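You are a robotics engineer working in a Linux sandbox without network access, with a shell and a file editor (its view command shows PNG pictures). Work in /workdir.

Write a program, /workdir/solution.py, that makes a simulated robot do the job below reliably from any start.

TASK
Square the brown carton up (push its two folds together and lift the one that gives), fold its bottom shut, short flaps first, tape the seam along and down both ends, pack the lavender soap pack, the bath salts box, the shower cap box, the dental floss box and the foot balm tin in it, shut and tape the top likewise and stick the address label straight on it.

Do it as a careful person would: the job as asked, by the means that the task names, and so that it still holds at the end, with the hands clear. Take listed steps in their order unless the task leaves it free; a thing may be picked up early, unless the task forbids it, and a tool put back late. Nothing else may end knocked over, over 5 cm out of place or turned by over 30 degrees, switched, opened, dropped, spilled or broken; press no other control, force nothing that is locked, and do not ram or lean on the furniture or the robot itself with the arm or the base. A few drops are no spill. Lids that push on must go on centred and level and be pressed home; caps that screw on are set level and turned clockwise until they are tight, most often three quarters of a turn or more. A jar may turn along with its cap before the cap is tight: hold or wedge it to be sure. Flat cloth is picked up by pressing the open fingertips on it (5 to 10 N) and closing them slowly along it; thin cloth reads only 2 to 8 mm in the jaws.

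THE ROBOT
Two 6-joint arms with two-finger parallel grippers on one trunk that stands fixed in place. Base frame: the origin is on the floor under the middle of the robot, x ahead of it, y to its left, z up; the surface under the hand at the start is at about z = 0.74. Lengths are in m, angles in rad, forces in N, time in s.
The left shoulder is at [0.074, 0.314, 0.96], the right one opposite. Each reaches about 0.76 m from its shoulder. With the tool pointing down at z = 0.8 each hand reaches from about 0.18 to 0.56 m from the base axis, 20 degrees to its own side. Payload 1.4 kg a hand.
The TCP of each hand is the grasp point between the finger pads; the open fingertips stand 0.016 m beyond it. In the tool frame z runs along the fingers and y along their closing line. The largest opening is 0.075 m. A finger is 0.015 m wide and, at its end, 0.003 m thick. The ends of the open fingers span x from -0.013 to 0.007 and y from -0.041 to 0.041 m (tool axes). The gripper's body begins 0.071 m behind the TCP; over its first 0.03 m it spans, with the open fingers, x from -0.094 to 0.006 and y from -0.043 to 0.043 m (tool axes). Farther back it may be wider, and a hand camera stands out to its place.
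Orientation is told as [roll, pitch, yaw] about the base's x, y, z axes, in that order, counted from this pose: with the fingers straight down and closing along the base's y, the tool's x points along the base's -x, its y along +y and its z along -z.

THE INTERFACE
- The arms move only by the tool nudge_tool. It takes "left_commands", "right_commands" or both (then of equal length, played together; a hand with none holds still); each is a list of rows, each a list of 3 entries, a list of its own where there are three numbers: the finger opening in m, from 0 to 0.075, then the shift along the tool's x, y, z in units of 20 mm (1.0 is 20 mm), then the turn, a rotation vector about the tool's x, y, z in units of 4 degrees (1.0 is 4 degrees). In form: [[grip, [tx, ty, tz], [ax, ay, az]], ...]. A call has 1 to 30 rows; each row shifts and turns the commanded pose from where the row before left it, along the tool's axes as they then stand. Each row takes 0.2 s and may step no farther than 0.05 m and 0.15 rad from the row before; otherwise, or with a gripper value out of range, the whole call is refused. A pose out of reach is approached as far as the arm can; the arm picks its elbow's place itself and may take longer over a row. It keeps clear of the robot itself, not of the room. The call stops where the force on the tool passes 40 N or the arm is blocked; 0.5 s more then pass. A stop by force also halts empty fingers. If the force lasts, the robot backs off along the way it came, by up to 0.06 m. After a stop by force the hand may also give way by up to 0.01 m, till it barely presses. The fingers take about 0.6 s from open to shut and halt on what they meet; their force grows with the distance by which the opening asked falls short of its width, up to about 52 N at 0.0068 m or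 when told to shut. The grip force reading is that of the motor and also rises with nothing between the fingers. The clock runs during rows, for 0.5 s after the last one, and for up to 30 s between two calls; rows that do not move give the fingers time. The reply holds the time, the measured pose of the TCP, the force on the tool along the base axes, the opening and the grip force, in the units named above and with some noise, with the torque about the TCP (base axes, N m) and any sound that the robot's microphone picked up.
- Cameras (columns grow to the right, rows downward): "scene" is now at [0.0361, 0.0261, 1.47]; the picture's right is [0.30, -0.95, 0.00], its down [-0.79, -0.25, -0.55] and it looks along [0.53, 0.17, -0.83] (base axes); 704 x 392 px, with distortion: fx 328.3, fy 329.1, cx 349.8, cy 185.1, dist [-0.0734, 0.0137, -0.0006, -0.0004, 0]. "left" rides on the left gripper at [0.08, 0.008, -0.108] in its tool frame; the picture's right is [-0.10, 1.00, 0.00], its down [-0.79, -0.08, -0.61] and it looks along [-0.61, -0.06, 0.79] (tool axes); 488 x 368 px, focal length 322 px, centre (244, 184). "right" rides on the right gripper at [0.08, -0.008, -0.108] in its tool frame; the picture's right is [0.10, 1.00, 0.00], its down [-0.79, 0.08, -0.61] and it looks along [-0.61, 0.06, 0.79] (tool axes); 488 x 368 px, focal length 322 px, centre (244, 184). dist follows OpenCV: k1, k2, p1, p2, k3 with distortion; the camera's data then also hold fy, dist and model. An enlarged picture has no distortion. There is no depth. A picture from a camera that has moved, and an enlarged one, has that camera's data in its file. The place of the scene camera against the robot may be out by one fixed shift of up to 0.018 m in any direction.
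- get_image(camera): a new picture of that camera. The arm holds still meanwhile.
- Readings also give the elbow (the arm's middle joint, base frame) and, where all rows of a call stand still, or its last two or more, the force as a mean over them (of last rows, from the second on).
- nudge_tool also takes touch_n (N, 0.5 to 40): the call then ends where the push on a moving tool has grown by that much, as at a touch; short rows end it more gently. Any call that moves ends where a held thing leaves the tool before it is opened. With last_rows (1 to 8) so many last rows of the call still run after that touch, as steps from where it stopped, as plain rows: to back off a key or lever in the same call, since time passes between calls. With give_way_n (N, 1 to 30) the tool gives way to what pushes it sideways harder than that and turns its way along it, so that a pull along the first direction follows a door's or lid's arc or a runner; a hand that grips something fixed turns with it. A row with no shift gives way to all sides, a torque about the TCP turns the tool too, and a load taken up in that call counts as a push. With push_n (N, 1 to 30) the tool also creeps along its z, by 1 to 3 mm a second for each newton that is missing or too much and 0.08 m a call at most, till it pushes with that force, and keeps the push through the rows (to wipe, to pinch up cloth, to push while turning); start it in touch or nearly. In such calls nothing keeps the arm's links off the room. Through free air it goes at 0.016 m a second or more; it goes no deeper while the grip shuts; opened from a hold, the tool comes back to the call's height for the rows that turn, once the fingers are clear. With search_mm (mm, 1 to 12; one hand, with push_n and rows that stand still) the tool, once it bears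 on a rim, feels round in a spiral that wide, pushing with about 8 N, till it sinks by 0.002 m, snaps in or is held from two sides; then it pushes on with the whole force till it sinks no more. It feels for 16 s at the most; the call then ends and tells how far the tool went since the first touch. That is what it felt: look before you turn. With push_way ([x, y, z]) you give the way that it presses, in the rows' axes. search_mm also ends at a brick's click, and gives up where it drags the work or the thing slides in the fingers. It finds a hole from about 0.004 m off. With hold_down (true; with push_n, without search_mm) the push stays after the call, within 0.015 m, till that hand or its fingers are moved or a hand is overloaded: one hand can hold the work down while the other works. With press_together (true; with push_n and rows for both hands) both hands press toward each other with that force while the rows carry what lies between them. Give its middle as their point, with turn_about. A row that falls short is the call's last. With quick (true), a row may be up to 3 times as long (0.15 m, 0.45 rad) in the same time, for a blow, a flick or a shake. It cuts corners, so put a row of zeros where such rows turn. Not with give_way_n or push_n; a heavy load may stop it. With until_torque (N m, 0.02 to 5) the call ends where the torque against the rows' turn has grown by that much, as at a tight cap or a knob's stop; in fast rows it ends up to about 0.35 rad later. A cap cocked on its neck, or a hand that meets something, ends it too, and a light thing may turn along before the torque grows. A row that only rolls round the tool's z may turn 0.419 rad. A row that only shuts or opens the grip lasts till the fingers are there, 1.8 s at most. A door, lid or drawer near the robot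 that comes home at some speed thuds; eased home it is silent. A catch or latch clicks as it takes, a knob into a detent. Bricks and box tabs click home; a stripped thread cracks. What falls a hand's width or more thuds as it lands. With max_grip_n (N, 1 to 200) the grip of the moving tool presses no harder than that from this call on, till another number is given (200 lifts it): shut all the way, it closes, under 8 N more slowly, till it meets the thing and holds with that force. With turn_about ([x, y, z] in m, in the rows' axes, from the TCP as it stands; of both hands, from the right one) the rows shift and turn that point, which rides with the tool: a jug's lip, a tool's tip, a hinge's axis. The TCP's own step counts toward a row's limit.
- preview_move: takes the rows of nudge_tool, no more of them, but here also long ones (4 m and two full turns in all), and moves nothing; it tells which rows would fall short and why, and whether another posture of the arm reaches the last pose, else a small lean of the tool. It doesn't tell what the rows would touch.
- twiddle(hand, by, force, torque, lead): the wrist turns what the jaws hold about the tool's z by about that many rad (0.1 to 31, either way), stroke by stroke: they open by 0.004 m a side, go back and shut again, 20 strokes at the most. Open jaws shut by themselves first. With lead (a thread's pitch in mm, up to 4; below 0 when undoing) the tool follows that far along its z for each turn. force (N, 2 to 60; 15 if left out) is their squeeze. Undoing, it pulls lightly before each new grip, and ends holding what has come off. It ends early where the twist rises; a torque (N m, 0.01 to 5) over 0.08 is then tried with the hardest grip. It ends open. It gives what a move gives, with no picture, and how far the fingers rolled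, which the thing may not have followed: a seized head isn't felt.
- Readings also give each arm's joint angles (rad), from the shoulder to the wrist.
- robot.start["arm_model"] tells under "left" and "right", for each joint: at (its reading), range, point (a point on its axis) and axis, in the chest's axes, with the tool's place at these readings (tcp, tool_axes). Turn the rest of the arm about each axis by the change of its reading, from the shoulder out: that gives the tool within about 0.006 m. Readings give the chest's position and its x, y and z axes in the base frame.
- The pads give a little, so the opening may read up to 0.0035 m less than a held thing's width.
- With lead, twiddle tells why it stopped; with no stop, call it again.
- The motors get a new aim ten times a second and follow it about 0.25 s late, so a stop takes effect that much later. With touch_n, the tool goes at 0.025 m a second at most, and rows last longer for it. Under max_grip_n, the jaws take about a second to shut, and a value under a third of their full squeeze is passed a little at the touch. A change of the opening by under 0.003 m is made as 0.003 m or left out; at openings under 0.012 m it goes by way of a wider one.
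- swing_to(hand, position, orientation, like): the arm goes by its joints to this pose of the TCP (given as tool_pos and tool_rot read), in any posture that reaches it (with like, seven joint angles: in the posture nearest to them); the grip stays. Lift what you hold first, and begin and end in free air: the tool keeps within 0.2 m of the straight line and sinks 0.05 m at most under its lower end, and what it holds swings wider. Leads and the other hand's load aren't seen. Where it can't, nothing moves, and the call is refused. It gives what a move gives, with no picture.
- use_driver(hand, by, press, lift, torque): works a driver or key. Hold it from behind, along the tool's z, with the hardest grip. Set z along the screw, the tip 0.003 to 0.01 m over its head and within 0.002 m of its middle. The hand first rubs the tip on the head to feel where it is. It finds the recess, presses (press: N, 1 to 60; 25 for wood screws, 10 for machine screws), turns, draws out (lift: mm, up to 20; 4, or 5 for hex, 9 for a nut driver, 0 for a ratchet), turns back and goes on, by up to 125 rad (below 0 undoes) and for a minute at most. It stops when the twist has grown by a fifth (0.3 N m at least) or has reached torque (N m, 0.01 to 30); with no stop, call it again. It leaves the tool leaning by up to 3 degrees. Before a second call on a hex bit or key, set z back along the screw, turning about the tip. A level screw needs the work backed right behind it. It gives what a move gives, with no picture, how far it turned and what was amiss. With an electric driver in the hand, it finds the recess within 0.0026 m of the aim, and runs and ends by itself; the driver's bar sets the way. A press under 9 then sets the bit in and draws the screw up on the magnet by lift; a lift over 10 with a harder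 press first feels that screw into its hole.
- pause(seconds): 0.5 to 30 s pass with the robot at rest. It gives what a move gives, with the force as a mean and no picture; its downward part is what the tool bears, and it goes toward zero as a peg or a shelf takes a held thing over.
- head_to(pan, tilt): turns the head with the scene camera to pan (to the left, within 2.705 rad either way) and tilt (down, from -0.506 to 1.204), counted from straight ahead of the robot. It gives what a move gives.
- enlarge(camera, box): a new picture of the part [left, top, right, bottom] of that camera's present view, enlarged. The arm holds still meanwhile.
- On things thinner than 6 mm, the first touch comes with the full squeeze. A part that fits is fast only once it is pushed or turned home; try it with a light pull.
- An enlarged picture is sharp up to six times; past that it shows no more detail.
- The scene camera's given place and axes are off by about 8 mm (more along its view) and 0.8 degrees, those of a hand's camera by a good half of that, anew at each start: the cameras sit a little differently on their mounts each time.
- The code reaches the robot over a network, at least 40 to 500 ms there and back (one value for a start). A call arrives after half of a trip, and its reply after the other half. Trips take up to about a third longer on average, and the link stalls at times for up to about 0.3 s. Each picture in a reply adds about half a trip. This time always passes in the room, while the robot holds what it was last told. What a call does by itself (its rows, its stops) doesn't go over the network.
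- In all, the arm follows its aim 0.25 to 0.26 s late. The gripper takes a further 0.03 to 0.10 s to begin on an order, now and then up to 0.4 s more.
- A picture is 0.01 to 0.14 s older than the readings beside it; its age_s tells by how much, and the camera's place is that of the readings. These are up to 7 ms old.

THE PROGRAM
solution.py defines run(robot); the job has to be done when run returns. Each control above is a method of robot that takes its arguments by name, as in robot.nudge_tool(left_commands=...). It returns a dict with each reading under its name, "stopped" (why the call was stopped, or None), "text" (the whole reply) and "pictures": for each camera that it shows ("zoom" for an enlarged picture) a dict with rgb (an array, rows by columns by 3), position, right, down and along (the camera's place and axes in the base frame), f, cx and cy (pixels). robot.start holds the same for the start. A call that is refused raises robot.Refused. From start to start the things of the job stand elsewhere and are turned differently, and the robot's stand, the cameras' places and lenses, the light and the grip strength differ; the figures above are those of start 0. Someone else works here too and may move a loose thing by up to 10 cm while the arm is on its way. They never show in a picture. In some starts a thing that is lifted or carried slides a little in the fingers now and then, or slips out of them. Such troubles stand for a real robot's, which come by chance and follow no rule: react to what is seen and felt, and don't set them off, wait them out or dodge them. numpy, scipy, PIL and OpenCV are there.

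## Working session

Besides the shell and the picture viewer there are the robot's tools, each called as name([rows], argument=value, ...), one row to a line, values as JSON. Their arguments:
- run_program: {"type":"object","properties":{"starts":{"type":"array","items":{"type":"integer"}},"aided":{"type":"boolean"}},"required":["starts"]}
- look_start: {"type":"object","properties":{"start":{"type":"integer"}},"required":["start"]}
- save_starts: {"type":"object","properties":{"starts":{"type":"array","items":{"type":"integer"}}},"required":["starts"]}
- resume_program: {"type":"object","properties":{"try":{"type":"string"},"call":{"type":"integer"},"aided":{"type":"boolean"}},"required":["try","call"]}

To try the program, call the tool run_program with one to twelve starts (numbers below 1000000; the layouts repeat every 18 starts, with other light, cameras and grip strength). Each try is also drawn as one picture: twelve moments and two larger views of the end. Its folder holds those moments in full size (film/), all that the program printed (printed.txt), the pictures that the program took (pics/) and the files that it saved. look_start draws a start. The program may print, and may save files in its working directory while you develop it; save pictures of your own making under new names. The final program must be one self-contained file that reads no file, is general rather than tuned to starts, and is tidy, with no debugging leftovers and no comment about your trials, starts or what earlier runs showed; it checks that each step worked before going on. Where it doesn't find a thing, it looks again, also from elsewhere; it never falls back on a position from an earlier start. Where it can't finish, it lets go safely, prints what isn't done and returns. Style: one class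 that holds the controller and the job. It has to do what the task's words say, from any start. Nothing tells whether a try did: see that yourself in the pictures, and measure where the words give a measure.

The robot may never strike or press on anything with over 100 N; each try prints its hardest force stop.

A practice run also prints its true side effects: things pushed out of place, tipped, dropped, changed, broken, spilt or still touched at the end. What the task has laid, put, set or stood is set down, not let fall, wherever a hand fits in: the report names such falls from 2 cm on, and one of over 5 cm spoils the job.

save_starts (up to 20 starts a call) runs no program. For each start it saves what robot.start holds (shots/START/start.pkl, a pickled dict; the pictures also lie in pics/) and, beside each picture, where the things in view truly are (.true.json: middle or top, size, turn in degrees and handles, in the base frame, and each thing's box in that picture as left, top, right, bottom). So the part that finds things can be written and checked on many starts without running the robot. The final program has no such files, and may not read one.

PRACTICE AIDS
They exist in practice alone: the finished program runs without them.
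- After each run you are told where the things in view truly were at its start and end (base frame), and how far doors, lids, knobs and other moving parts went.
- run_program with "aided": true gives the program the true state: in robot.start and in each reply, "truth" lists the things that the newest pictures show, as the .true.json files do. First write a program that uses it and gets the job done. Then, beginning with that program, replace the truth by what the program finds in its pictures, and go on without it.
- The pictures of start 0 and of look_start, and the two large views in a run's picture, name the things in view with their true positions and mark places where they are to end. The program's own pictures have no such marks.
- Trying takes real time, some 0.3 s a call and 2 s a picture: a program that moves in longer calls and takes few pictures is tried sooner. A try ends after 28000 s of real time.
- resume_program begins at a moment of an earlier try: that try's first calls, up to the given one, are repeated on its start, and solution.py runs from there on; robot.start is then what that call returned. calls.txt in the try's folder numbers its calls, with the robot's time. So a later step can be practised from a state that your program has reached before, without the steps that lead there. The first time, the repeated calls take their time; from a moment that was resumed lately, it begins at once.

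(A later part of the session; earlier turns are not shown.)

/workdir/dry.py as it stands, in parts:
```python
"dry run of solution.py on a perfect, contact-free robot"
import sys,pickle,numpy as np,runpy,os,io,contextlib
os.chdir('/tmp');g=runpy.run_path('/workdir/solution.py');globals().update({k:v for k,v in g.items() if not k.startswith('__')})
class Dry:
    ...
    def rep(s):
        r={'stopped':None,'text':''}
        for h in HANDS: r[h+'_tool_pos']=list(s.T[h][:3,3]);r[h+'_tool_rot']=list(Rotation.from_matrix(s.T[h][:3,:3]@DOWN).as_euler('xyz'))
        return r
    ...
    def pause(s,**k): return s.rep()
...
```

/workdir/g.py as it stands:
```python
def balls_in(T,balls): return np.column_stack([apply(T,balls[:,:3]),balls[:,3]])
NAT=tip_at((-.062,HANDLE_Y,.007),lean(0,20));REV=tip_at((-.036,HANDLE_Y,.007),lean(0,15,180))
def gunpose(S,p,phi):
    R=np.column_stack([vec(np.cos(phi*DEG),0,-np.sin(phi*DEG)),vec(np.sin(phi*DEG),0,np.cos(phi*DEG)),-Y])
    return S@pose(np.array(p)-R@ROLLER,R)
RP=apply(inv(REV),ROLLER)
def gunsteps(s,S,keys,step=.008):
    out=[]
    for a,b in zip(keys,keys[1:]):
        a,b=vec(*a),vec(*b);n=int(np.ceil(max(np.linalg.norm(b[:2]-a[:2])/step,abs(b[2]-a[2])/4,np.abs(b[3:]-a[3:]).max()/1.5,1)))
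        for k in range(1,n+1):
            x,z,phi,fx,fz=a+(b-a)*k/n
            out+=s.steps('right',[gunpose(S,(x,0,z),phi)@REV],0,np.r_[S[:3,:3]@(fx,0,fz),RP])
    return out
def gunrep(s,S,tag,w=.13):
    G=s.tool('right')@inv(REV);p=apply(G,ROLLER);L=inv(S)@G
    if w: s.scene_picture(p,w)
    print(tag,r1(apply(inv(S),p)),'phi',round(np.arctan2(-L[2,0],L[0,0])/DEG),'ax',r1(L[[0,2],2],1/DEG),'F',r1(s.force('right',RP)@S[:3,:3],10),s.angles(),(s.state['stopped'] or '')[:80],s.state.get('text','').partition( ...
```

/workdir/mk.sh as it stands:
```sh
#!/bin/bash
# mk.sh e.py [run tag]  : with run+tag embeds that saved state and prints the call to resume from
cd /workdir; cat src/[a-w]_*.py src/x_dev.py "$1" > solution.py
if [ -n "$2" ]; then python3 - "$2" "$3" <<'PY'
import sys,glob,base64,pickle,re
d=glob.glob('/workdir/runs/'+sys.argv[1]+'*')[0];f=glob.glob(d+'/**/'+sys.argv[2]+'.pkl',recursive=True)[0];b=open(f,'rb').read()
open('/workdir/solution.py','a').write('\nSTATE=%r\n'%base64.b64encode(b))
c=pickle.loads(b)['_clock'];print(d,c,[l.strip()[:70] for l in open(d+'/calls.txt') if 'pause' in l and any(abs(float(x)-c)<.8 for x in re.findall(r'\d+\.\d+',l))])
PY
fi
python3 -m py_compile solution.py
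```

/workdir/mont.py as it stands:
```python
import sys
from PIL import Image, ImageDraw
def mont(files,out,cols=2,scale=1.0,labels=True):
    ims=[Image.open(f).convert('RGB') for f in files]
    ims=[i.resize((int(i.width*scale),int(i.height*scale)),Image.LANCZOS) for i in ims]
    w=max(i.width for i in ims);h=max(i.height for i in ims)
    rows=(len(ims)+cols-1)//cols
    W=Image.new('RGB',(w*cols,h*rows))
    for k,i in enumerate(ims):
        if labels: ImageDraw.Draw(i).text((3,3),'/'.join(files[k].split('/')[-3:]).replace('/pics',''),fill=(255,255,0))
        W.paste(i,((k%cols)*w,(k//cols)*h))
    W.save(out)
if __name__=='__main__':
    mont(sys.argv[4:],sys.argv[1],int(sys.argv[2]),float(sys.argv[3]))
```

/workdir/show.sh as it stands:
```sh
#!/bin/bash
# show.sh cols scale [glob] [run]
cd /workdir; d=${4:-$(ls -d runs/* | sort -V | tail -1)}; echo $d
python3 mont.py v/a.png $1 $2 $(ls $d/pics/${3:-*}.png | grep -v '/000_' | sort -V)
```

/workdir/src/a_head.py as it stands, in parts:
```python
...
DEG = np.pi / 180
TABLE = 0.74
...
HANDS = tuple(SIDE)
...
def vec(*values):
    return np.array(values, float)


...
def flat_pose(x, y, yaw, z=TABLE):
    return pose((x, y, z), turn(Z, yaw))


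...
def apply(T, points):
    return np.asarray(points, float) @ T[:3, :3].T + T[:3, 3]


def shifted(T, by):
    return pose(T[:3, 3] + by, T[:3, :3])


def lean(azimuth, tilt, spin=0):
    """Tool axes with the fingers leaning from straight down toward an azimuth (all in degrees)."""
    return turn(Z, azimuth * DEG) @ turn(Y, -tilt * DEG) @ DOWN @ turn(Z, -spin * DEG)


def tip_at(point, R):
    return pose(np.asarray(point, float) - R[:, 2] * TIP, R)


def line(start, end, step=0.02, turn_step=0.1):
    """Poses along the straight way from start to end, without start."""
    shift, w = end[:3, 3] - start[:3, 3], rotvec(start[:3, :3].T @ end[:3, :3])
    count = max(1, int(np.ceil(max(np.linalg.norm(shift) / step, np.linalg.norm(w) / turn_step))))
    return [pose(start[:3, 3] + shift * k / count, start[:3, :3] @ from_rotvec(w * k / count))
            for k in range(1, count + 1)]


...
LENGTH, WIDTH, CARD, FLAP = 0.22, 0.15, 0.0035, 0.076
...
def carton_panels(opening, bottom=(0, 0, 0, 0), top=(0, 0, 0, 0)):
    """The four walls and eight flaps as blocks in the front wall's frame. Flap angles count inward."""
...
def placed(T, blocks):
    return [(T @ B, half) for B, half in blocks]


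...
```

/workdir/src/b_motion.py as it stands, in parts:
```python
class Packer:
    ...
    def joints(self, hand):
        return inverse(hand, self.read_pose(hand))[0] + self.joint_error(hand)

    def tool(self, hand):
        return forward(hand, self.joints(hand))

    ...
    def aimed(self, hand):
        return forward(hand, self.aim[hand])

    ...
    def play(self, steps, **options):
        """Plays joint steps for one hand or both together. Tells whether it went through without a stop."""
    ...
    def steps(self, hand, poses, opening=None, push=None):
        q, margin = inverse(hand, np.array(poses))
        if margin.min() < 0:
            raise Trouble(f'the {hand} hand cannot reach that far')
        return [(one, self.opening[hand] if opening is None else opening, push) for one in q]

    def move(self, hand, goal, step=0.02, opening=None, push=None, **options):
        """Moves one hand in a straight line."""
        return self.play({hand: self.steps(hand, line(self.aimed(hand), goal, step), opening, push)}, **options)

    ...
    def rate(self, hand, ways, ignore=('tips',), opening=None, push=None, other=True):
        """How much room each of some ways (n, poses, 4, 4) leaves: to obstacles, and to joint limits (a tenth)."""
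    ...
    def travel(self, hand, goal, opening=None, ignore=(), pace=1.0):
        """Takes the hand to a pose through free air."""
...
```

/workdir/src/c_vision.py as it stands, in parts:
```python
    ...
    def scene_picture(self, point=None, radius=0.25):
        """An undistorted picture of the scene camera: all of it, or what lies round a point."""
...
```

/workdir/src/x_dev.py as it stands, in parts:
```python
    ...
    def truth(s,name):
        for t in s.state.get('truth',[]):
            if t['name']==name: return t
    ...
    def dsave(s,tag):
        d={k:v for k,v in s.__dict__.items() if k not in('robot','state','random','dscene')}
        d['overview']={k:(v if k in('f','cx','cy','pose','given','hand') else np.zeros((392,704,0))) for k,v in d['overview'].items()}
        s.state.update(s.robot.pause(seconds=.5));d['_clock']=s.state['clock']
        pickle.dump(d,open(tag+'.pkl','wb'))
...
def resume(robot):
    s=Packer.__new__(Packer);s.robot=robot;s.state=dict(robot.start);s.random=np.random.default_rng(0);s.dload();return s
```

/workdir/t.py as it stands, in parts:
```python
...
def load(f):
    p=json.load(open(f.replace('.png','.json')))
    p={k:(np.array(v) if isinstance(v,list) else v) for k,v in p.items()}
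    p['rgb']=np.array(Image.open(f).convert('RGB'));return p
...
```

View /workdir/v/a.png

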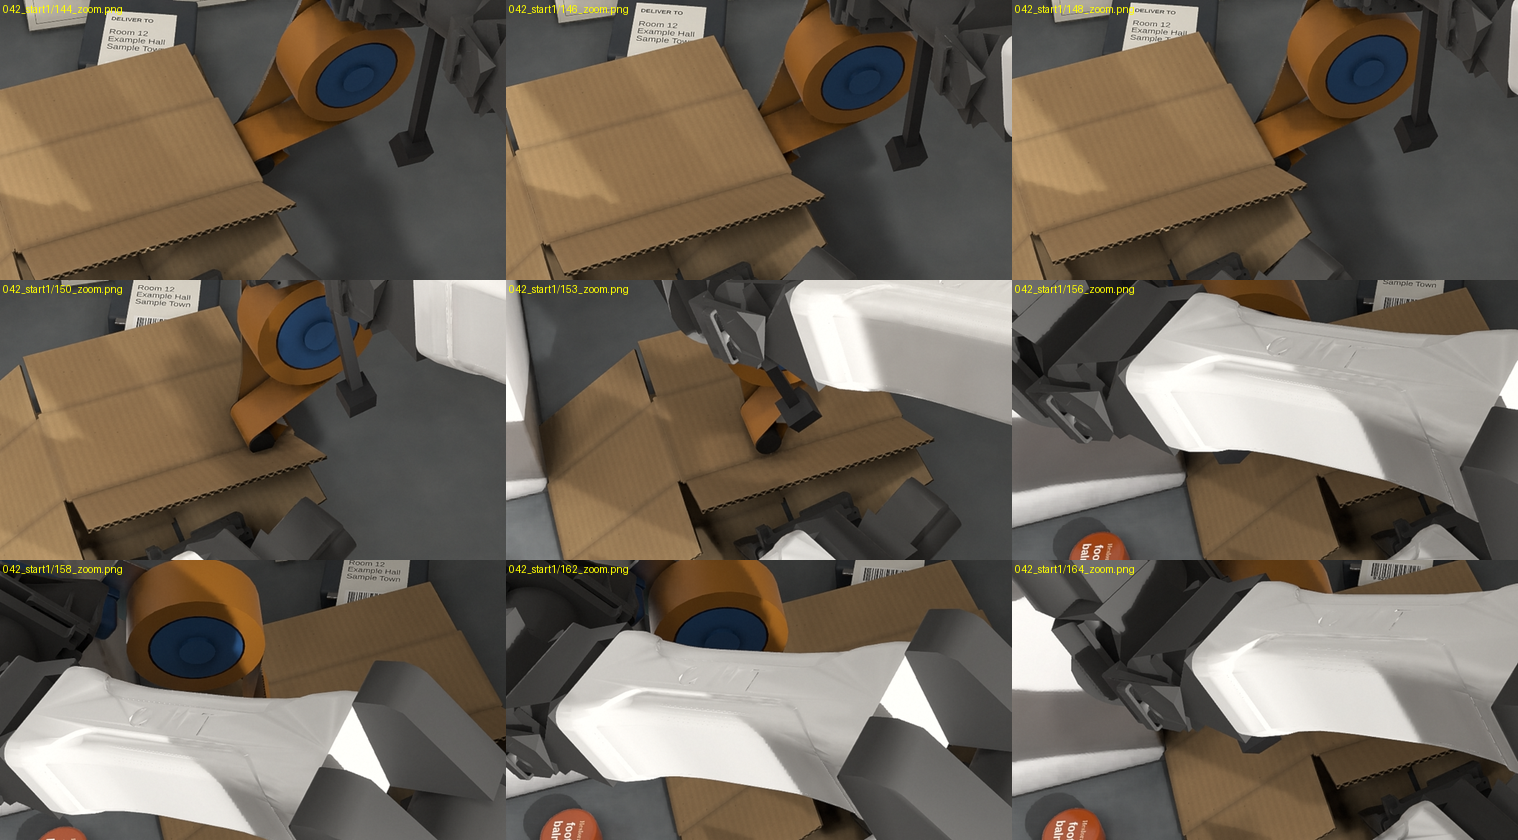

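```bash
cd /workdir && ls runs/042_start1/film; python3 mont.py v/a.png 3 0.6 $(ls runs/042_start1/film/*.png | sort -V | sed -n '10,12p')
```

```text
00_162s.png
01_170s.png
02_180s.png
03_180s.png
04_192s.png
05_203s.png
06_217s.png
07_220s.png
08_235s.png
09_235s.png
10_247s.png
11_250s.png
```

View /workdir/v/a.png

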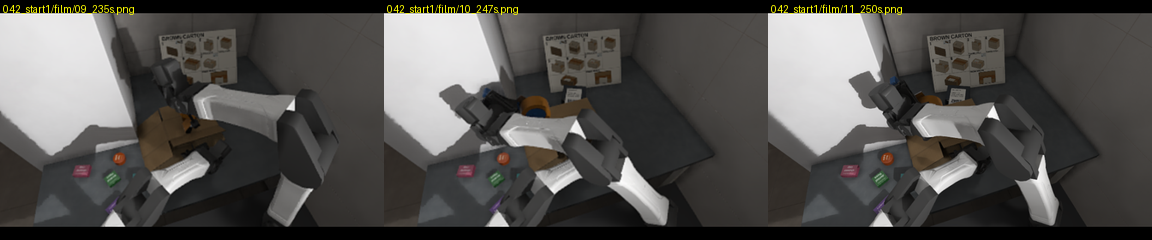

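```bash
cd /workdir && python3 - <<'E'
from PIL import Image
fs=['04_192s','05_203s','06_217s','07_220s']
im=[Image.open(f'runs/042_start1/film/{f}.png') for f in fs];print(im[0].size)
w,h=im[0].size
o=Image.new('RGB',(1400,1000))
for k,i in enumerate(im): o.paste(i.crop((int(w*.2),int(h*.25),int(w*.8),h)).resize((700,500),Image.LANCZOS).point(lambda v:min(255,int(255*(v/255)**.6))),(k%2*700,k//2*500))
o.save('v/a.png')
E
```

```text
(640, 400)
```

View /workdir/v/a.png

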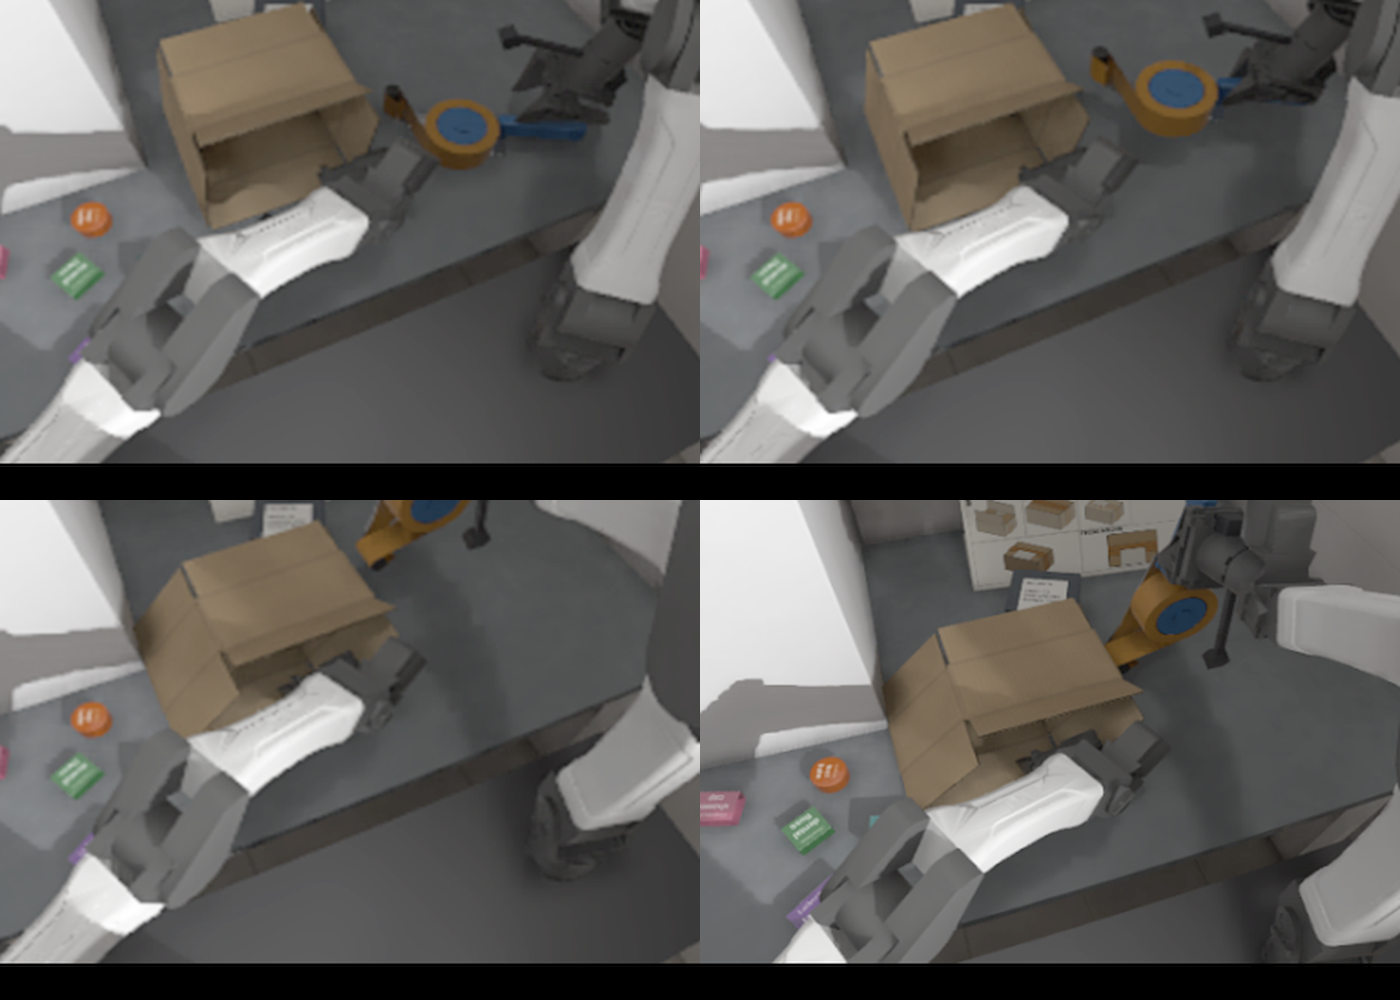

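```bash
cd /workdir && cat g.py > e.py; cat >> e.py <<'E'
def run(robot):
    s=resume(robot);h='right';C=s.carton=flat_pose(.535,-.117,-90*DEG,TABLE+CARD)
    s.rep('a',w=.25)
    A=s.aimed('left')
    for f in (12,6,2):
        s.move('left',A,push=vec(0,0,-f));s.rep(f,w=.25)
    s.move('left',shifted(A,vec(0,0,.012)));s.rep('up',w=.25)
    robot.pause(seconds=5);s.rep('wait',w=.25)
    s.move('left',shifted(s.aimed('left'),vec(-.07,0,.02)));s.rep('out',w=.25)
E
./mk.sh e.py 041 gun; python3 dry.py 1
```

```text
/workdir/runs/041_start1 201.6 ['99 201.6 s pause']
dry ok 5 calls []
```

resume_program(try="041_start1", call=99, aided=true)

```text
start 1: the program ran to its end; ended at 218 s after 13 calls; force stops 0; side effects: pc carton front bottom is still touched; pc gun is still touched; picture: runs/043_start1/film.png
truly, at the start (base frame, m): brown carton middle [0.517, -0.131, 0.742], turned -85.0 degrees; lavender soap pack middle [0.289, 0.158, 0.754], turned -56.0 degrees; brown carton inside top [0.473, -0.135, 0.818], turned -85.0 degrees; bath salts box middle [0.363, 0.059, 0.759], turned -101.0 degrees; shower cap box middle [0.474, 0.295, 0.751], turned 76.0 degrees; dental floss box middle [0.406, 0.175, 0.75], turned 119.0 degrees; foot balm tin middle [0.486, 0.14, 0.752], turned 167.0 degrees; address label middle [0.692, -0.28, 0.815], turned -90.0 degrees; brown carton left bottom flap middle [0.429, -0.103, 0.748], turned to 0.0 degrees (shut 90.0, open 0.0); brown carton right bottom flap middle [0.448, -0.323, 0.744], turned to -0.0 degrees (shut 90.0, open 0.0); brown carton front bottom flap middle [0.428, -0.139, 0.742], turned to 0.0 degrees (shut 90.0, open 0.0); brown carton back bottom flap middle [0.441, -0.288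, 0.751], turned to 0.0 degrees (shut 90.0, open 0.0); brown carton left wall middle [0.514, -0.096, 0.748], turned to 2.0 degrees (shut 90.0, open 0.0); blue tape gun middle [0.556, -0.496, 0.769], turned 14.0 degrees; brown carton left top flap middle [0.599, -0.089, 0.748], turned to 0.0 degrees (shut 90.0, open 0.0); brown carton back wall middle [0.53, -0.281, 0.751], turned to 178.0 degrees (shut 90.0, open 0.0)
truly, at the end (base frame, m): brown carton middle [0.456, -0.132, 0.755], turned -91.0 degrees; lavender soap pack middle [0.289, 0.158, 0.754], turned -56.0 degrees; brown carton inside top [0.418, -0.132, 0.835], turned -91.0 degrees; bath salts box middle [0.363, 0.059, 0.759], turned -101.0 degrees; shower cap box middle [0.474, 0.295, 0.751], turned 76.0 degrees; dental floss box middle [0.406, 0.175, 0.75], turned 119.0 degrees; foot balm tin middle [0.486, 0.14, 0.752], turned 167.0 degrees; address label middle [0.698, -0.235, 0.815], turned -113.0 degrees; brown carton front bottom flap middle [0.368, -0.131, 0.763], turned to 1.0 degrees (shut 90.0, open 0.0); blue tape gun middle [0.401, -0.438, 0.862], turned 60.0 degrees; brown carton right bottom flap middle [0.373, -0.282, 0.825], turned to -1.4 degrees (shut 90.0, open 0.0); brown carton right wall middle [0.458, -0.284, 0.818], turned to 58.8 degrees (shut 90.0, open 0.0); brown carton back bottom flap middle [0.387, -0.21, 0.916], turned to -38.5 degrees (shut 90.0, open 0.0); brown carton left bottom flap middle [0.379, -0.059, 0.829], turned to -0.0 degrees (shut 90.0, open 0.0); brown carton back wall middle [0.465, -0.211, 0.886], turned to 121.2 degrees (shut 90.0, open 0.0); brown carton left wall middle [0.463, -0.06, 0.822], turned to 58.8 degrees (shut 90.0, open 0.0)
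truly, parts that move: brown carton left bottom flap turns from 90 (shut) to 0 (open) degrees: 0 at the start, 0 to 0 on the way, -0 at the end; brown carton right bottom flap turns from 90 (shut) to 0 (open) degrees: -0 at the start, -1.4 to -0 on the way, -1.4 at the end; brown carton front bottom flap turns from 90 (shut) to 0 (open) degrees: 0 at the start, 0 to 1.1 on the way, 1 at the end; brown carton back bottom flap turns from 90 (shut) to 0 (open) degrees: 0 at the start, -38.5 to 0 on the way, -38.5 at the end; brown carton left wall turns from 90 (shut) to 0 (open) degrees: 2 at the start, 2 to 79.4 on the way, 58.8 at the end; brown carton left top flap turns from 90 (shut) to 0 (open) degrees: 0 at the start, 0 to 0 on the way, 0 at the end; brown carton back wall turns from 90 (shut) to 0 (open) degrees: 178 at the start, 100.6 to 178 on the way, 121.2 at the end; brown carton right wall turns from 90 (shut) to 0 (open) degrees: 79.4 at the start, 58.8 to 79.4 on the way, 58.8 at the end
a l[67,-102,-12]F[-1,1,24] r[360,-141,97]F[1,0,-3] BBF=-38.5 C[535,-117,743]y-90t1 FBF=1 LW=79.4 RBF=-1.4 RW=79.4 
12 l[70,-100,-6]F[-2,-1,13] r[360,-141,97]F[1,0,-3] BBF=-38.5 C[535,-117,743]y-90t1 FBF=1 LW=79.4 RBF=-1.4 RW=79.4 
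6 l[70,-99,-3]F[-3,-1,7] r[360,-141,97]F[1,0,-2] BBF=-38.5 C[535,-117,743]y-90t1 FBF=1.1 LW=79.4 RBF=-1.4 RW=79.4 
2 l[71,-98,-1]F[-3,-2,4] r[360,-141,97]F[1,0,-2] BBF=-38.5 C[534,-118,743]y-90t1 FBF=1.1 LW=79.4 RBF=-1.4 RW=79.4 
up l[71,-99,1]F[-2,0,0] r[360,-141,98]F[1,0,-2] BBF=-38.5 C[532,-118,743]y-90t1 FBF=1 LW=75.5 RBF=-1.4 RW=75.5 
wait l[71,-99,1]F[-2,0,0] r[360,-141,98]F[1,0,-2] BBF=-38.5 C[531,-119,743]y-90t1 FBF=1 LW=75.4 RBF=-1.4 RW=75.4 
out l[81,-174,22]F[1,1,-1] r[361,-140,98]F[1,0,-2] BBF=-38.5 C[456,-132,755]y-91t5 FBF=1 LW=58.8 RBF=-1.4 RW=58.8
```

```bash
cd /workdir && ./show.sh 3 0.72 '*zoom*' runs/043_start1; ls runs/043_start1 runs/043_start1/pics | head -30
```

```text
runs/043_start1
runs/043_start1:
calls.txt
film
film.png
pics
printed.txt
solution.py

runs/043_start1/pics:
133_zoom.json
133_zoom.png
135_zoom.json
135_zoom.png
137_zoom.json
137_zoom.png
139_zoom.json
139_zoom.png
141_zoom.json
141_zoom.png
144_zoom.json
144_zoom.png
146_zoom.json
146_zoom.png
```

View /workdir/v/a.png

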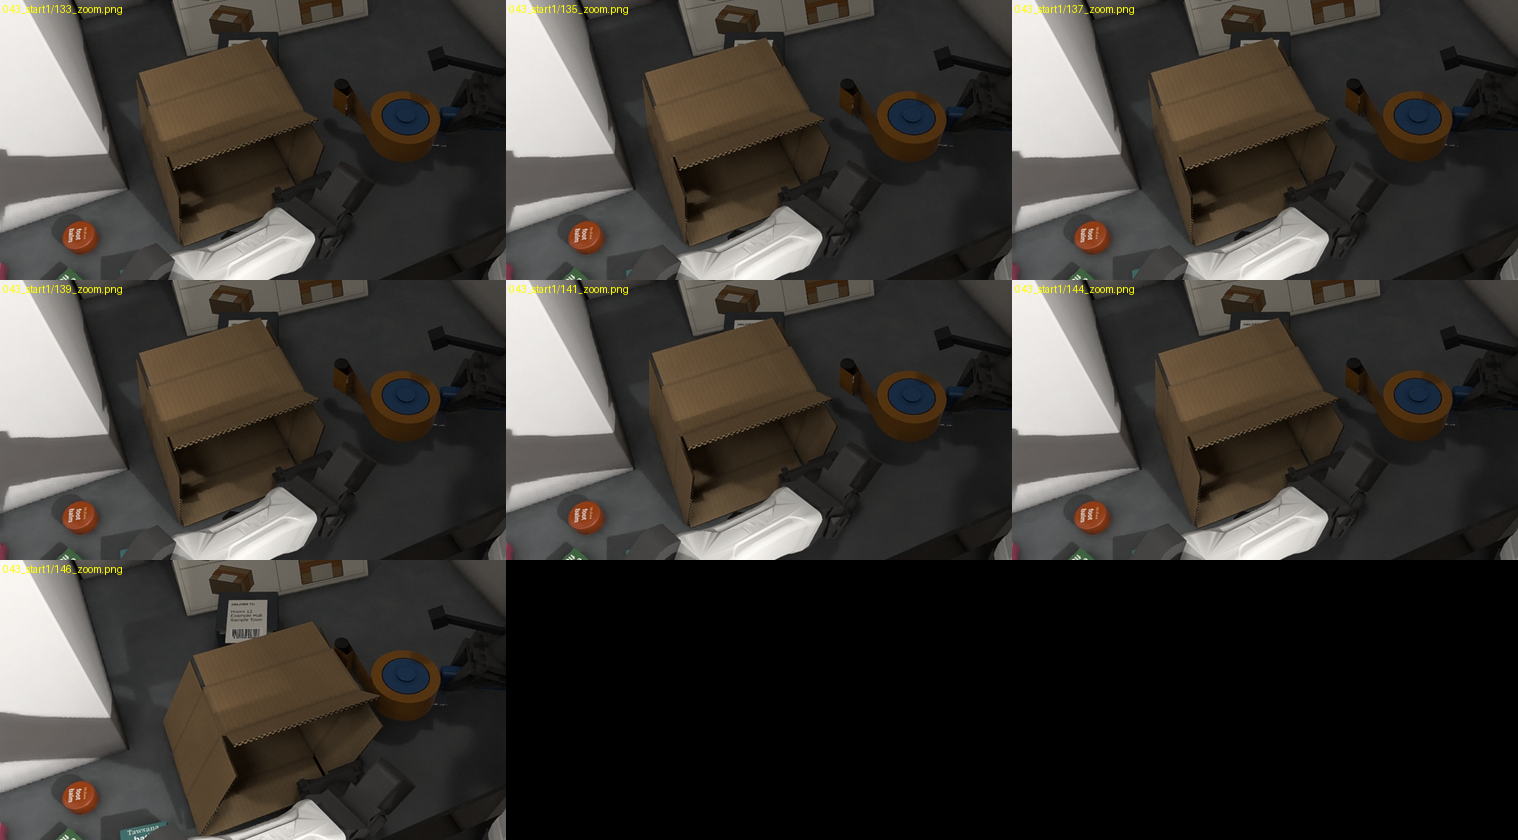

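```bash
cd /workdir
for r in 037 038 039; do echo "== $r"; awk '/^def run/,/^STATE/' runs/${r}_start1/solution.py | grep -v '^STATE' | cut -c1-260; done; cat runs/039_start1/printed.txt | cut -c1-200
```

```text
== 037
def run(robot):
    s=resume(robot);h='right'
    C=shifted(s.carton,-Z*CARD);P=lambda *a:apply(C,a);u,v=C[:3,0],C[:3,1];az=yaw_of(C)/DEG+90
    R=turn(u,7*DEG)@turn(v,20*DEG)@lean(az,0,90);sg=np.sign(R[:,1]@v)
    pt=lambda w:vec(.003,sg*w/2,TIP)
    def at(p,w,R=R):return pose(p-R@pt(w),R)
    far=P(.205,-.0555,.0095)
    RL=lean(-15,52,-75)
    s.travel('left',tip_at(P(.065,-.15,.04),RL),opening=0)
    s.travel(h,at(far+Z*.025,OPEN),opening=OPEN);s.move(h,at(far+Z*.004,OPEN),step=.005)
    s.move(h,at(far,OPEN),step=.002)
    s.move(h,at(far,OPEN),push=np.r_[-Z*20,pt(OPEN)])
    s.move(h,at(far,.071),push=np.r_[-Z*20,pt(.071)],opening=.064,max_grip_n=12)
    T0=at(far,.071);H=pose(P(.14,-.0503,.008));st=[]
    for a in np.linspace(0,30,10)[1:]:
        st+=s.steps(h,[H@pose(R=turn(u,-a*DEG))@inv(H)@T0],push=np.r_[-Z*20,pt(.071),-u*a/60*.4])
    s.play({h:st});s.rep('roll',C=C,w=0)
    s.move('left',tip_at(P(.065,-.14,.014),RL),step=.005)
    s.move('left',tip_at(P(.065,-.087,.013),RL),step=.004);s.rep('in',C=C,w=0)
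    s.move('left',tip_at(P(.065,-.087,.005),RL),step=.003);s.move('left',s.aimed('left'),push=-Z*24);s.rep('pin',C=C)
    s.move(h,s.aimed(h),opening=OPEN);s.move(h,pose(s.aimed(h)[:3,3]+Z*.035-v*.01,R));s.rep('off',C=C,w=0);s.dsave('pin')
    c=[(a,t,p) for a in (60,70,80,90) for t in (35,40,45) for p in (-90,-70,70,90)]
    r=s.rate(h,[[tip_at(P(.285,-.045,.04),lean(*k)),tip_at(P(.26,-.045,.003),lean(*k)),tip_at(P(.2,-.045,.1),lean(*k))] for k in c],opening=0);k=c[np.argmax(np.minimum(r,.012)*1e4+[a+t for a,t,p in c])];RR=lean(*k);print('!',k,r.max())
    s.travel('right',tip_at(P(.285,-.045,.04),RR),opening=0)
    s.move('right',tip_at(P(.275,-.045,.002),RR),step=.005);s.rep('hov',C=C,w=0)
    s.move('right',tip_at(P(.252,-.045,.002),RR),step=.003);s.rep('fold',C=C,w=0)
    for a in (3,6,12,20,30,45):
        e=P(.11+.137*np.cos(a*DEG),-.045,.137*np.sin(a*DEG)-.002)
        s.move('right',tip_at(e,RR),.003,push=-u*3+Z);s.rep(a,C=C,w=.2 if a in(20,45) else 0)

== 038
def run(robot):
    s=resume(robot);h='right';s.dthings(1)
    C=flat_pose(*s.carton[:2,3]+vec(.003,-.001),yaw_of(s.carton)-2*DEG);P=lambda *a:apply(C,a);u,v=C[:3,0],C[:3,1];az=yaw_of(C)/DEG+90
    def G(al,along,below=0,th=2,uu=.225):
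        H=P(uu+.15*(np.cos(th*DEG)-1),-.0503,.0053+.15*np.sin(th*DEG));R=lean(az,90-al,90);n=-Z*np.cos(al*DEG)-v*np.sin(al*DEG)
        return tip_at(H-R[:,2]*along+n*below,R)
    s.move(h,shifted(s.aimed(h),Z*.03));s.travel(h,G(50,.10,.012),opening=.05)
    s.move(h,G(50,.05,.012),step=.005);s.rep('at',C=C,w=0)
    s.move(h,G(50,.05,0),step=.002,opening=.0,max_grip_n=25);s.rep('grip',C=C,w=0)
    s.play({h:s.steps(h,[G(a,.05) for a in(55,60,65,70)])});s.rep('70',C=C,w=0)
    s.move(h,s.aimed(h),opening=.03);s.move(h,G(70,.025),step=.005);s.move(h,s.aimed(h),opening=0,max_grip_n=200);s.rep('regrip',C=C)
    t0=2
    for th in (8,20,40,60,90):
        s.play({h:s.steps(h,[G(70,.025,0,t) for t in np.linspace(t0,th,6)[1:]])});t0=th
        s.rep(th,C=C,w=.2 if th in(40,90) else 0);print(np.round(s.force(h)@C[:3,:3],1))
    s.dsave('open')

== 039
def run(robot):
    s=resume(robot);h='right'
    C=flat_pose(*s.carton[:2,3]+vec(.017,.012),yaw_of(s.carton)-5*DEG);P=lambda *a:apply(C,a);u,v=C[:3,0],C[:3,1]
    T0=s.tool(h);s.aim[h]=s.joints(h)
    G=lambda th:shifted(T0,.15*(u*(np.cos(th*DEG)-np.cos(72.4*DEG))+Z*(np.sin(th*DEG)-np.sin(72.4*DEG))))
    t0=72.4
    for th,f in ((90,5),(110,5),(130,5),(110,2),(95,0),(80,0)):
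        tg=lambda t:(-u*np.sin(t*DEG)+Z*np.cos(t*DEG))*f
        s.play({h:sum([s.steps(h,[G(t)],push=tg(t)) for t in np.linspace(t0,th,5)[1:]],[])});t0=th
        s.rep(th,C=C,w=.2 if th in(130,) else 0);print(np.round(s.force(h)@C[:3,:3],1))
    s.move(h,s.aimed(h),opening=.04);s.rep('open',C=C,w=0);s.move(h,shifted(s.aimed(h),-s.aimed(h)[:3,2]*.05));s.rep('off',C=C)
    robot.pause(seconds=10);s.rep('10s',C=C);s.dsave('sq')

90 l[67,-99,-9]F[-1,1,24] r[83,-70,202]F[4,-1,2] BBF=-66.2 C[535,-117,742]y-90t0 RW=91.8 
[ 4.2 -0.6  2.1]
110 l[67,-99,-9]F[-1,1,24] r[33,-70,192]F[4,0,3] BBF=-66.6 C[535,-117,742]y-90t0 RBF=-9.9 RW=111.4 
[ 4.2 -0.4  2.8]
130 l[67,-99,-9]F[-1,1,23] r[31,-71,191]F[10,-1,7] BBF=-65.8 C[535,-118,742]y-90t0 RBF=-10 RTF=-21.8 RW=111.4 
[10.  -1.2  6.7]
110 l[67,-99,-9]F[-1,1,24] r[41,-70,195]F[3,-2,5] BBF=-66 C[535,-118,742]y-90t0 RBF=-8.3 RTF=-19.2 RW=108.3 
[ 2.5 -1.7  5.4]
95 l[67,-99,-9]F[-1,1,24] r[81,-69,202]F[1,-1,4] BBF=-66.4 C[535,-118,742]y-90t0 RBF=-1.4 RW=92.7 
[ 1.1 -1.2  3.8]
80 l[67,-99,-9]F[-1,1,24] r[120,-72,200]F[1,-2,4] BBF=-68.6 C[535,-117,743]y-90t1 FBF=1.2 LW=78.1 RBF=-1.4 RW=78.1 
[ 1.  -1.7  3.7]
open l[67,-99,-9]F[-1,1,24] r[115,-75,196]F[0,-1,1] BBF=-50.2 C[535,-117,743]y-90t1 FBF=1 LW=79.7 RBF=-1.4 RW=79.7 
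off l[67,-99,-9]F[-1,1,24] r[104,-90,244]F[0,-1,1] BBF=-38.5 C[535,-117,743]y-90t1 FBF=1 LW=79.8 RBF=-1.4 RW=79.8 
10s l[67,-99,-9]F[-1,1,24] r[104,-90,244]F[0,-1,1] BBF=-38.5 C[535,-117,743]y-90t1 FBF=1 LW=79.7 RBF=-1.4 RW=79.7 
```

```bash
cd /workdir && cat > e.py <<'E'
def run(robot):
    s=resume(robot);h='right'
    C=flat_pose(.535,-.117,-90*DEG);u,v=C[:3,0],C[:3,1]
    T0=s.tool(h);s.aim[h]=s.joints(h);d=vec(-.06,0,0)
    s.move('left',s.aimed('left'),push=-Z*2)
    s.play({k:s.steps(k,line(s.aimed(k),shifted(s.aimed(k),d+Z*.004),.006)) for k in HANDS})
    s.move('left',shifted(s.aimed('left'),-Z*.004),push=-Z*16);s.rep('drag',C=C,w=0)
    c=s.truth('brown carton');C=flat_pose(*c['centre'][:2],c['yaw']*DEG);u,v=C[:3,0],C[:3,1];P=lambda *a:apply(C,a)
    T0=s.tool(h);s.aim[h]=s.joints(h);s.scene_picture();t0=([t['now'] for t in s.state.get('truth',[]) if t['name'] in('brown carton right wall','brown carton left wall')]+[72])[0]
    G=lambda th:shifted(T0,.15*(u*(np.cos(th*DEG)-np.cos(t0*DEG))+Z*(np.sin(th*DEG)-np.sin(t0*DEG))))
    tg=lambda t,f:(-u*np.sin(t*DEG)+Z*np.cos(t*DEG))*f
    s.play({h:sum([s.steps(h,[G(t)],push=tg(t,4)) for t in np.linspace(t0,105,7)[1:]],[])});s.rep(105,C=C)
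    s.play({h:sum([s.steps(h,[G(t)]) for t in np.linspace(105,75,4)[1:]],[])})
    s.move(h,s.aimed(h),opening=.07);s.move(h,shifted(s.aimed(h),-s.aimed(h)[:3,2]*.07));s.rep('off',C=C)
    robot.pause(seconds=10);s.rep('10s',C=C);s.dsave('rest')
    for k,b in enumerate(placed(C,carton_panels(55*DEG,(0,0,-40*DEG,0)))): s.room['c%d'%k]=b
    s.room.pop('feeder')
    R=max((lean(90,t,sp) for t in(25,35) for sp in(90,-90)),key=lambda R:s.rate(h,[[tip_at(P(.225,0,.11),R),tip_at(P(.08,0,.12),R)]],list(s.room),other=False)[0])
    s.travel(h,tip_at(P(.24,0,.11),R),0)
    for hold in (1,30,60):
        s.move(h,tip_at(P(.19,0,.105),R),.008);s.move(h,tip_at(P(.083,0,.12),R),.008,push=-u*5);s.rep('at',C=C)
        for k in range(hold//15): s.state.update(robot.pause(seconds=15));s.rep(k,C=C,w=0)
        s.move(h,tip_at(P(.13,0,.12),R),.008);s.rep('mid',C=C)
        s.move(h,tip_at(P(.24,0,.11),R),.008);s.rep('rest%d'%hold,C=C)
    s.dsave('end')
E
./mk.sh e.py 038 open; python3 - <<'E'
import re
t=open('/workdir/dry.py').read()
if 'truth' not in t:
    t=t.replace("        s.n=0;","        s.start['truth']=json.load(open(glob.glob('/workdir/shots/%s/pics/*scene.true.json'%(sys.argv[1] if len(sys.argv)>1 else 1))[0]))\n        if isinstance(s.start['truth'],dict): s.start['truth']=[v for v in s.start['truth'].values() if isinstance(v,list)][0]\n        s.n=0;")
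    open('/workdir/dry.py','w').write(t)
E
python3 dry.py 1
```

```text
/workdir/runs/038_start1 136.2 ['65 136.2 s pause']Traceback (most recent call last):
  File "/workdir/dry.py", line 27, in <module>
    d=Dry();out=io.StringIO()
  File "/workdir/dry.py", line 11, in __init__
    s.start['truth']=json.load(open(glob.glob('/workdir/shots/%s/pics/*scene.true.json'%(sys.argv[1] if len(sys.argv)>1 else 1))[0]))
                                    ^^^^
NameError: name 'glob' is not defined. Did you forget to import 'glob'?
```

```bash
cd /workdir && sed -i 's/^import sys,pickle,/import glob,json,sys,pickle,/' dry.py; python3 dry.py 1
```

```text
drag l[30,-209,-102]F[0,0,1] r[90,-134,182]F[0,0,1] C[517,-131,742]y-85t0 LW=2 

 "/workdir/solution.py", line 763, in run
    s.play({h:sum([s.steps(h,[G(t)],push=tg(t,4)) for t in np.linspace(t0,105,7)[1:]],[])});s.rep(105,C=C)
                   ~~~~~~~^^^^^^^^^^^^^^^^^^^^^^^ "/workdir/solution.py", line 427, in steps
    raise Trouble(f'the {hand} hand cannot reach that far')
<run_path>.Trouble: the right hand cannot reach that far
```

```bash
cd /workdir && sed -i "s/+\[72\])\[0\]/+[72])[0];t0=max(t0,55)/" e.py && ./mk.sh e.py 038 open && python3 dry.py 1
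```

```text
/workdir/runs/038_start1 136.2 ['65 136.2 s pause']
[0,0,1] r[90,-134,182]F[0,0,1] C[517,-131,742]y-85t0 LW=2 
105 l[-1,-191,-102]F[0,0,1] r[-84,-121,200]F[0,-1,1] C[517,-131,742]y-85t0 LW=2 
off l[-1,-191,-102]F[0,0,1] r[17,-148,277]F[0,-2,3] C[517,-131,742]y-85t0 LW=2 
10s l[-1,-191,-102]F[0,0,1] r[17,-148,277]F[0,-2,3] C[517,-131,742]y-85t0 LW=2 

 "/workdir/solution.py", line 770, in run
    s.travel(h,tip_at(P(.24,0,.11),R),0)
    ~~~~~~~~^^^^^^^^^^^^^^^^^^^^^^^^^^^^ "/workdir/solution.py", line 526, in travel
    raise Trouble(f'the {hand} hand cannot reach that far')
<run_path>.Trouble: the right hand cannot reach that far
```

```bash
cd /workdir && sed -i "s/R=max((lean(90,t,sp) for t in(25,35) for sp in(90,-90))/R=max((turn(u,a*DEG)@lean(90,t,-90) for t in(25,30) for a in(0,10,20,30))/" e.py && ./mk.sh e.py 038 open && python3 dry.py 1
```

```text
/workdir/runs/038_start1 136.2 ['65 136.2 s pause']
dry ok 20 calls []
```

resume_program(try="038_start1", call=65, aided=true)

```text
start 1: the program ran to its end; ended at 306 s after 42 calls; force stops 0; side effects: pc carton front bottom is still touched; picture: runs/044_start1/film.png
truly, at the start (base frame, m): brown carton middle [0.517, -0.131, 0.742], turned -85.0 degrees; lavender soap pack middle [0.289, 0.158, 0.754], turned -56.0 degrees; brown carton inside top [0.473, -0.135, 0.818], turned -85.0 degrees; bath salts box middle [0.363, 0.059, 0.759], turned -101.0 degrees; shower cap box middle [0.474, 0.295, 0.751], turned 76.0 degrees; dental floss box middle [0.406, 0.175, 0.75], turned 119.0 degrees; foot balm tin middle [0.486, 0.14, 0.752], turned 167.0 degrees; address label middle [0.692, -0.28, 0.815], turned -90.0 degrees; brown carton left bottom flap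 middle [0.429, -0.103, 0.748], turned to 0.0 degrees (shut 90.0, open 0.0); brown carton right bottom flap middle [0.448, -0.323, 0.744], turned to -0.0 degrees (shut 90.0, open 0.0); brown carton front bottom flap middle [0.428, -0.139, 0.742], turned to 0.0 degrees (shut 90.0, open 0.0); brown carton back bottom flap middle [0.441, -0.288, 0.751], turned to 0.0 degrees (shut 90.0, open 0.0); brown carton left wall middle [0.514, -0.096, 0.748], turned to 2.0 degrees (shut 90.0, open 0.0); blue tape gun middle [0.556, -0.496, 0.769], turned 14.0 degrees; brown carton left top flap middle [0.599, -0.089, 0.748], turned to 0.0 degrees (shut 90.0, open 0.0); brown carton back wall middle [0.53, -0.281, 0.751], turned to 178.0 degrees (shut 90.0, open 0.0)
truly, at the end (base frame, m): brown carton middle [0.475, -0.125, 0.742], turned -91.0 degrees; lavender soap pack middle [0.289, 0.158, 0.754], turned -56.0 degrees; brown carton inside top [0.43, -0.124, 0.819], turned -91.0 degrees; bath salts box middle [0.363, 0.059, 0.759], turned -101.0 degrees; shower cap box middle [0.474, 0.295, 0.751], turned 76.0 degrees; dental floss box middle [0.406, 0.175, 0.75], turned 119.0 degrees; foot balm tin middle [0.486, 0.14, 0.752], turned 167.0 degrees; address label middle [0.698, -0.235, 0.815], turned -113.0 degrees; brown carton front bottom flap middle [0.386, -0.123, 0.742], turned to -0.0 degrees (shut 90.0, open 0.0); brown carton right bottom flap middle [0.386, -0.271, 0.808], turned to -1.4 degrees (shut 90.0, open 0.0); brown carton right wall middle [0.471, -0.272, 0.809], turned to 61.5 degrees (shut 90.0, open 0.0); brown carton right top flap middle [0.556, -0.276, 0.807], turned to -4.0 degrees (shut 90.0, open 0.0); brown carton back bottom flap middle [0.392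, -0.194, 0.901], turned to -38.3 degrees (shut 90.0, open 0.0); brown carton left bottom flap middle [0.391, -0.047, 0.811], turned to -0.0 degrees (shut 90.0, open 0.0); brown carton back wall middle [0.473, -0.196, 0.877], turned to 118.5 degrees (shut 90.0, open 0.0); brown carton left wall middle [0.476, -0.049, 0.811], turned to 61.5 degrees (shut 90.0, open 0.0)
truly, parts that move: brown carton left bottom flap turns from 90 (shut) to 0 (open) degrees: 0 at the start, 0 to 0 on the way, -0 at the end; brown carton right bottom flap turns from 90 (shut) to 0 (open) degrees: -0 at the start, -9.4 to 0.2 on the way, -1.4 at the end; brown carton front bottom flap turns from 90 (shut) to 0 (open) degrees: 0 at the start, -1.4 to 0.3 on the way, -0 at the end; brown carton back bottom flap turns from 90 (shut) to 0 (open) degrees: 0 at the start, -67.3 to 0 on the way, -38.3 at the end; brown carton left wall turns from 90 (shut) to 0 (open) degrees: 2 at the start, 2 to 75.7 on the way, 61.5 at the end; brown carton left top flap turns from 90 (shut) to 0 (open) degrees: 0 at the start, 0 to 0 on the way, 0 at the end; brown carton back wall turns from 90 (shut) to 0 (open) degrees: 178 at the start, 68.6 to 178 on the way, 118.5 at the end; brown carton right wall turns from 90 (shut) to 0 (open) degrees: 72.5 at the start, 47.9 to 111.4 on the way, 61.5 at the end
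drag l[72,-160,-2]F[0,1,16] r[137,-135,197]F[1,0,-1] BBF=-66.9 C[475,-125,742]y-92t0 FTF=0.8 LW=74 RW=74 
105 l[68,-97,-3]F[-1,1,16] r[47,-72,197]F[3,-1,2] BBF=-66.9 C[475,-125,742]y-92t0 FTF=0.8 RBF=-7.3 RTF=-4.7 RW=106.1 
off l[68,-97,-3]F[0,1,16] r[118,-100,263]F[-1,-2,3] BBF=-38.5 C[475,-125,742]y-92t0 FTF=0.8 LW=48.4 RBF=-1.4 RW=48.4 
10s l[68,-97,-3]F[0,1,16] r[118,-100,263]F[-1,-2,3] BBF=-38.5 C[475,-125,742]y-92t0 FTF=0.8 LW=48.1 RBF=-1.4 RW=48.1 
at l[68,-97,-3]F[0,1,16] r[68,-3,124]F[2,0,0] BBF=-38.4 C[475,-125,742]y-92t0 FTF=0.8 RBF=-9.3 RTF=-4 RW=110.7 
mid l[68,-97,-3]F[0,1,16] r[134,0,119]F[1,0,0] BBF=-38.4 C[475,-125,742]y-92t0 RBF=-1.4 RTF=-4 RW=80.3 
rest1 l[68,-97,-3]F[0,1,16] r[239,-3,111]F[0,0,-1] BBF=-38.4 C[475,-125,742]y-92t0 LW=53 RBF=-1.4 RTF=-4 RW=53 
at l[68,-97,-3]F[0,1,16] r[70,-5,123]F[3,0,1] BBF=-38.3 C[475,-125,742]y-92t0 FTF=0.8 RBF=-8.6 RTF=-4 RW=109.8 
0 l[68,-97,-3]F[0,1,16] r[70,-4,124]F[2,0,1] BBF=-38.3 C[475,-125,742]y-92t0 FTF=0.8 RBF=-8.6 RTF=-4 RW=109.9 
1 l[68,-97,-3]F[0,1,17] r[69,-4,126]F[2,0,1] BBF=-38.3 C[475,-125,742]y-91t0 FTF=0.8 RBF=-8.6 RTF=-4 RW=110 
mid l[68,-97,-3]F[0,1,17] r[131,-1,120]F[0,1,-1] BBF=-38.3 C[475,-125,742]y-91t0 RBF=-1.4 RTF=-4 RW=81.8 
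rest30 l[68,-97,-3]F[0,1,17] r[240,-3,111]F[0,0,0] BBF=-38.3 C[475,-125,742]y-91t0 LW=59.7 RBF=-1.4 RTF=-4 RW=59.7 
at l[68,-97,-3]F[0,1,17] r[67,-3,125]F[1,0,0] BBF=-38.3 C[475,-125,742]y-91t0 FTF=0.8 RBF=-9 RTF=-4 RW=111 
0 l[68,-97,-3]F[0,1,17] r[66,-2,126]F[1,1,0] BBF=-38.3 C[475,-125,742]y-91t0 FTF=0.8 RBF=-9 RTF=-4 RW=111.1 
1 l[68,-97,-3]F[0,1,17] r[65,-2,127]F[1,1,-1] BBF=-38.3 C[475,-125,742]y-91t0 FTF=0.8 RBF=-9 RTF=-4 RW=111.3 
2 l[68,-97,-3]F[0,1,17] r[65,-2,128]F[1,1,-1] BBF=-38.3 C[475,-125,742]y-91t0 FTF=0.7 RBF=-9 RTF=-4 RW=111.3 
3 l[68,-97,-3]F[0,1,17] r[64,-2,128]F[1,1,-1] BBF=-38.3 C[475,-125,742]y-91t0 FTF=0.7 RBF=-9 RTF=-4 RW=111.4 
mid l[68,-97,-3]F[0,1,17] r[133,-1,120]F[0,0,0] BBF=-38.3 C[475,-125,742]y-91t0 RBF=-1.4 RTF=-4 RW=81.1 
rest60 l[68,-97,-3]F[0,1,17] r[241,-2,111]F[0,0,0] BBF=-38.3 C[475,-125,742]y-91t0 LW=61.5 RBF=-1.4 RTF=-4 RW=61.5
```

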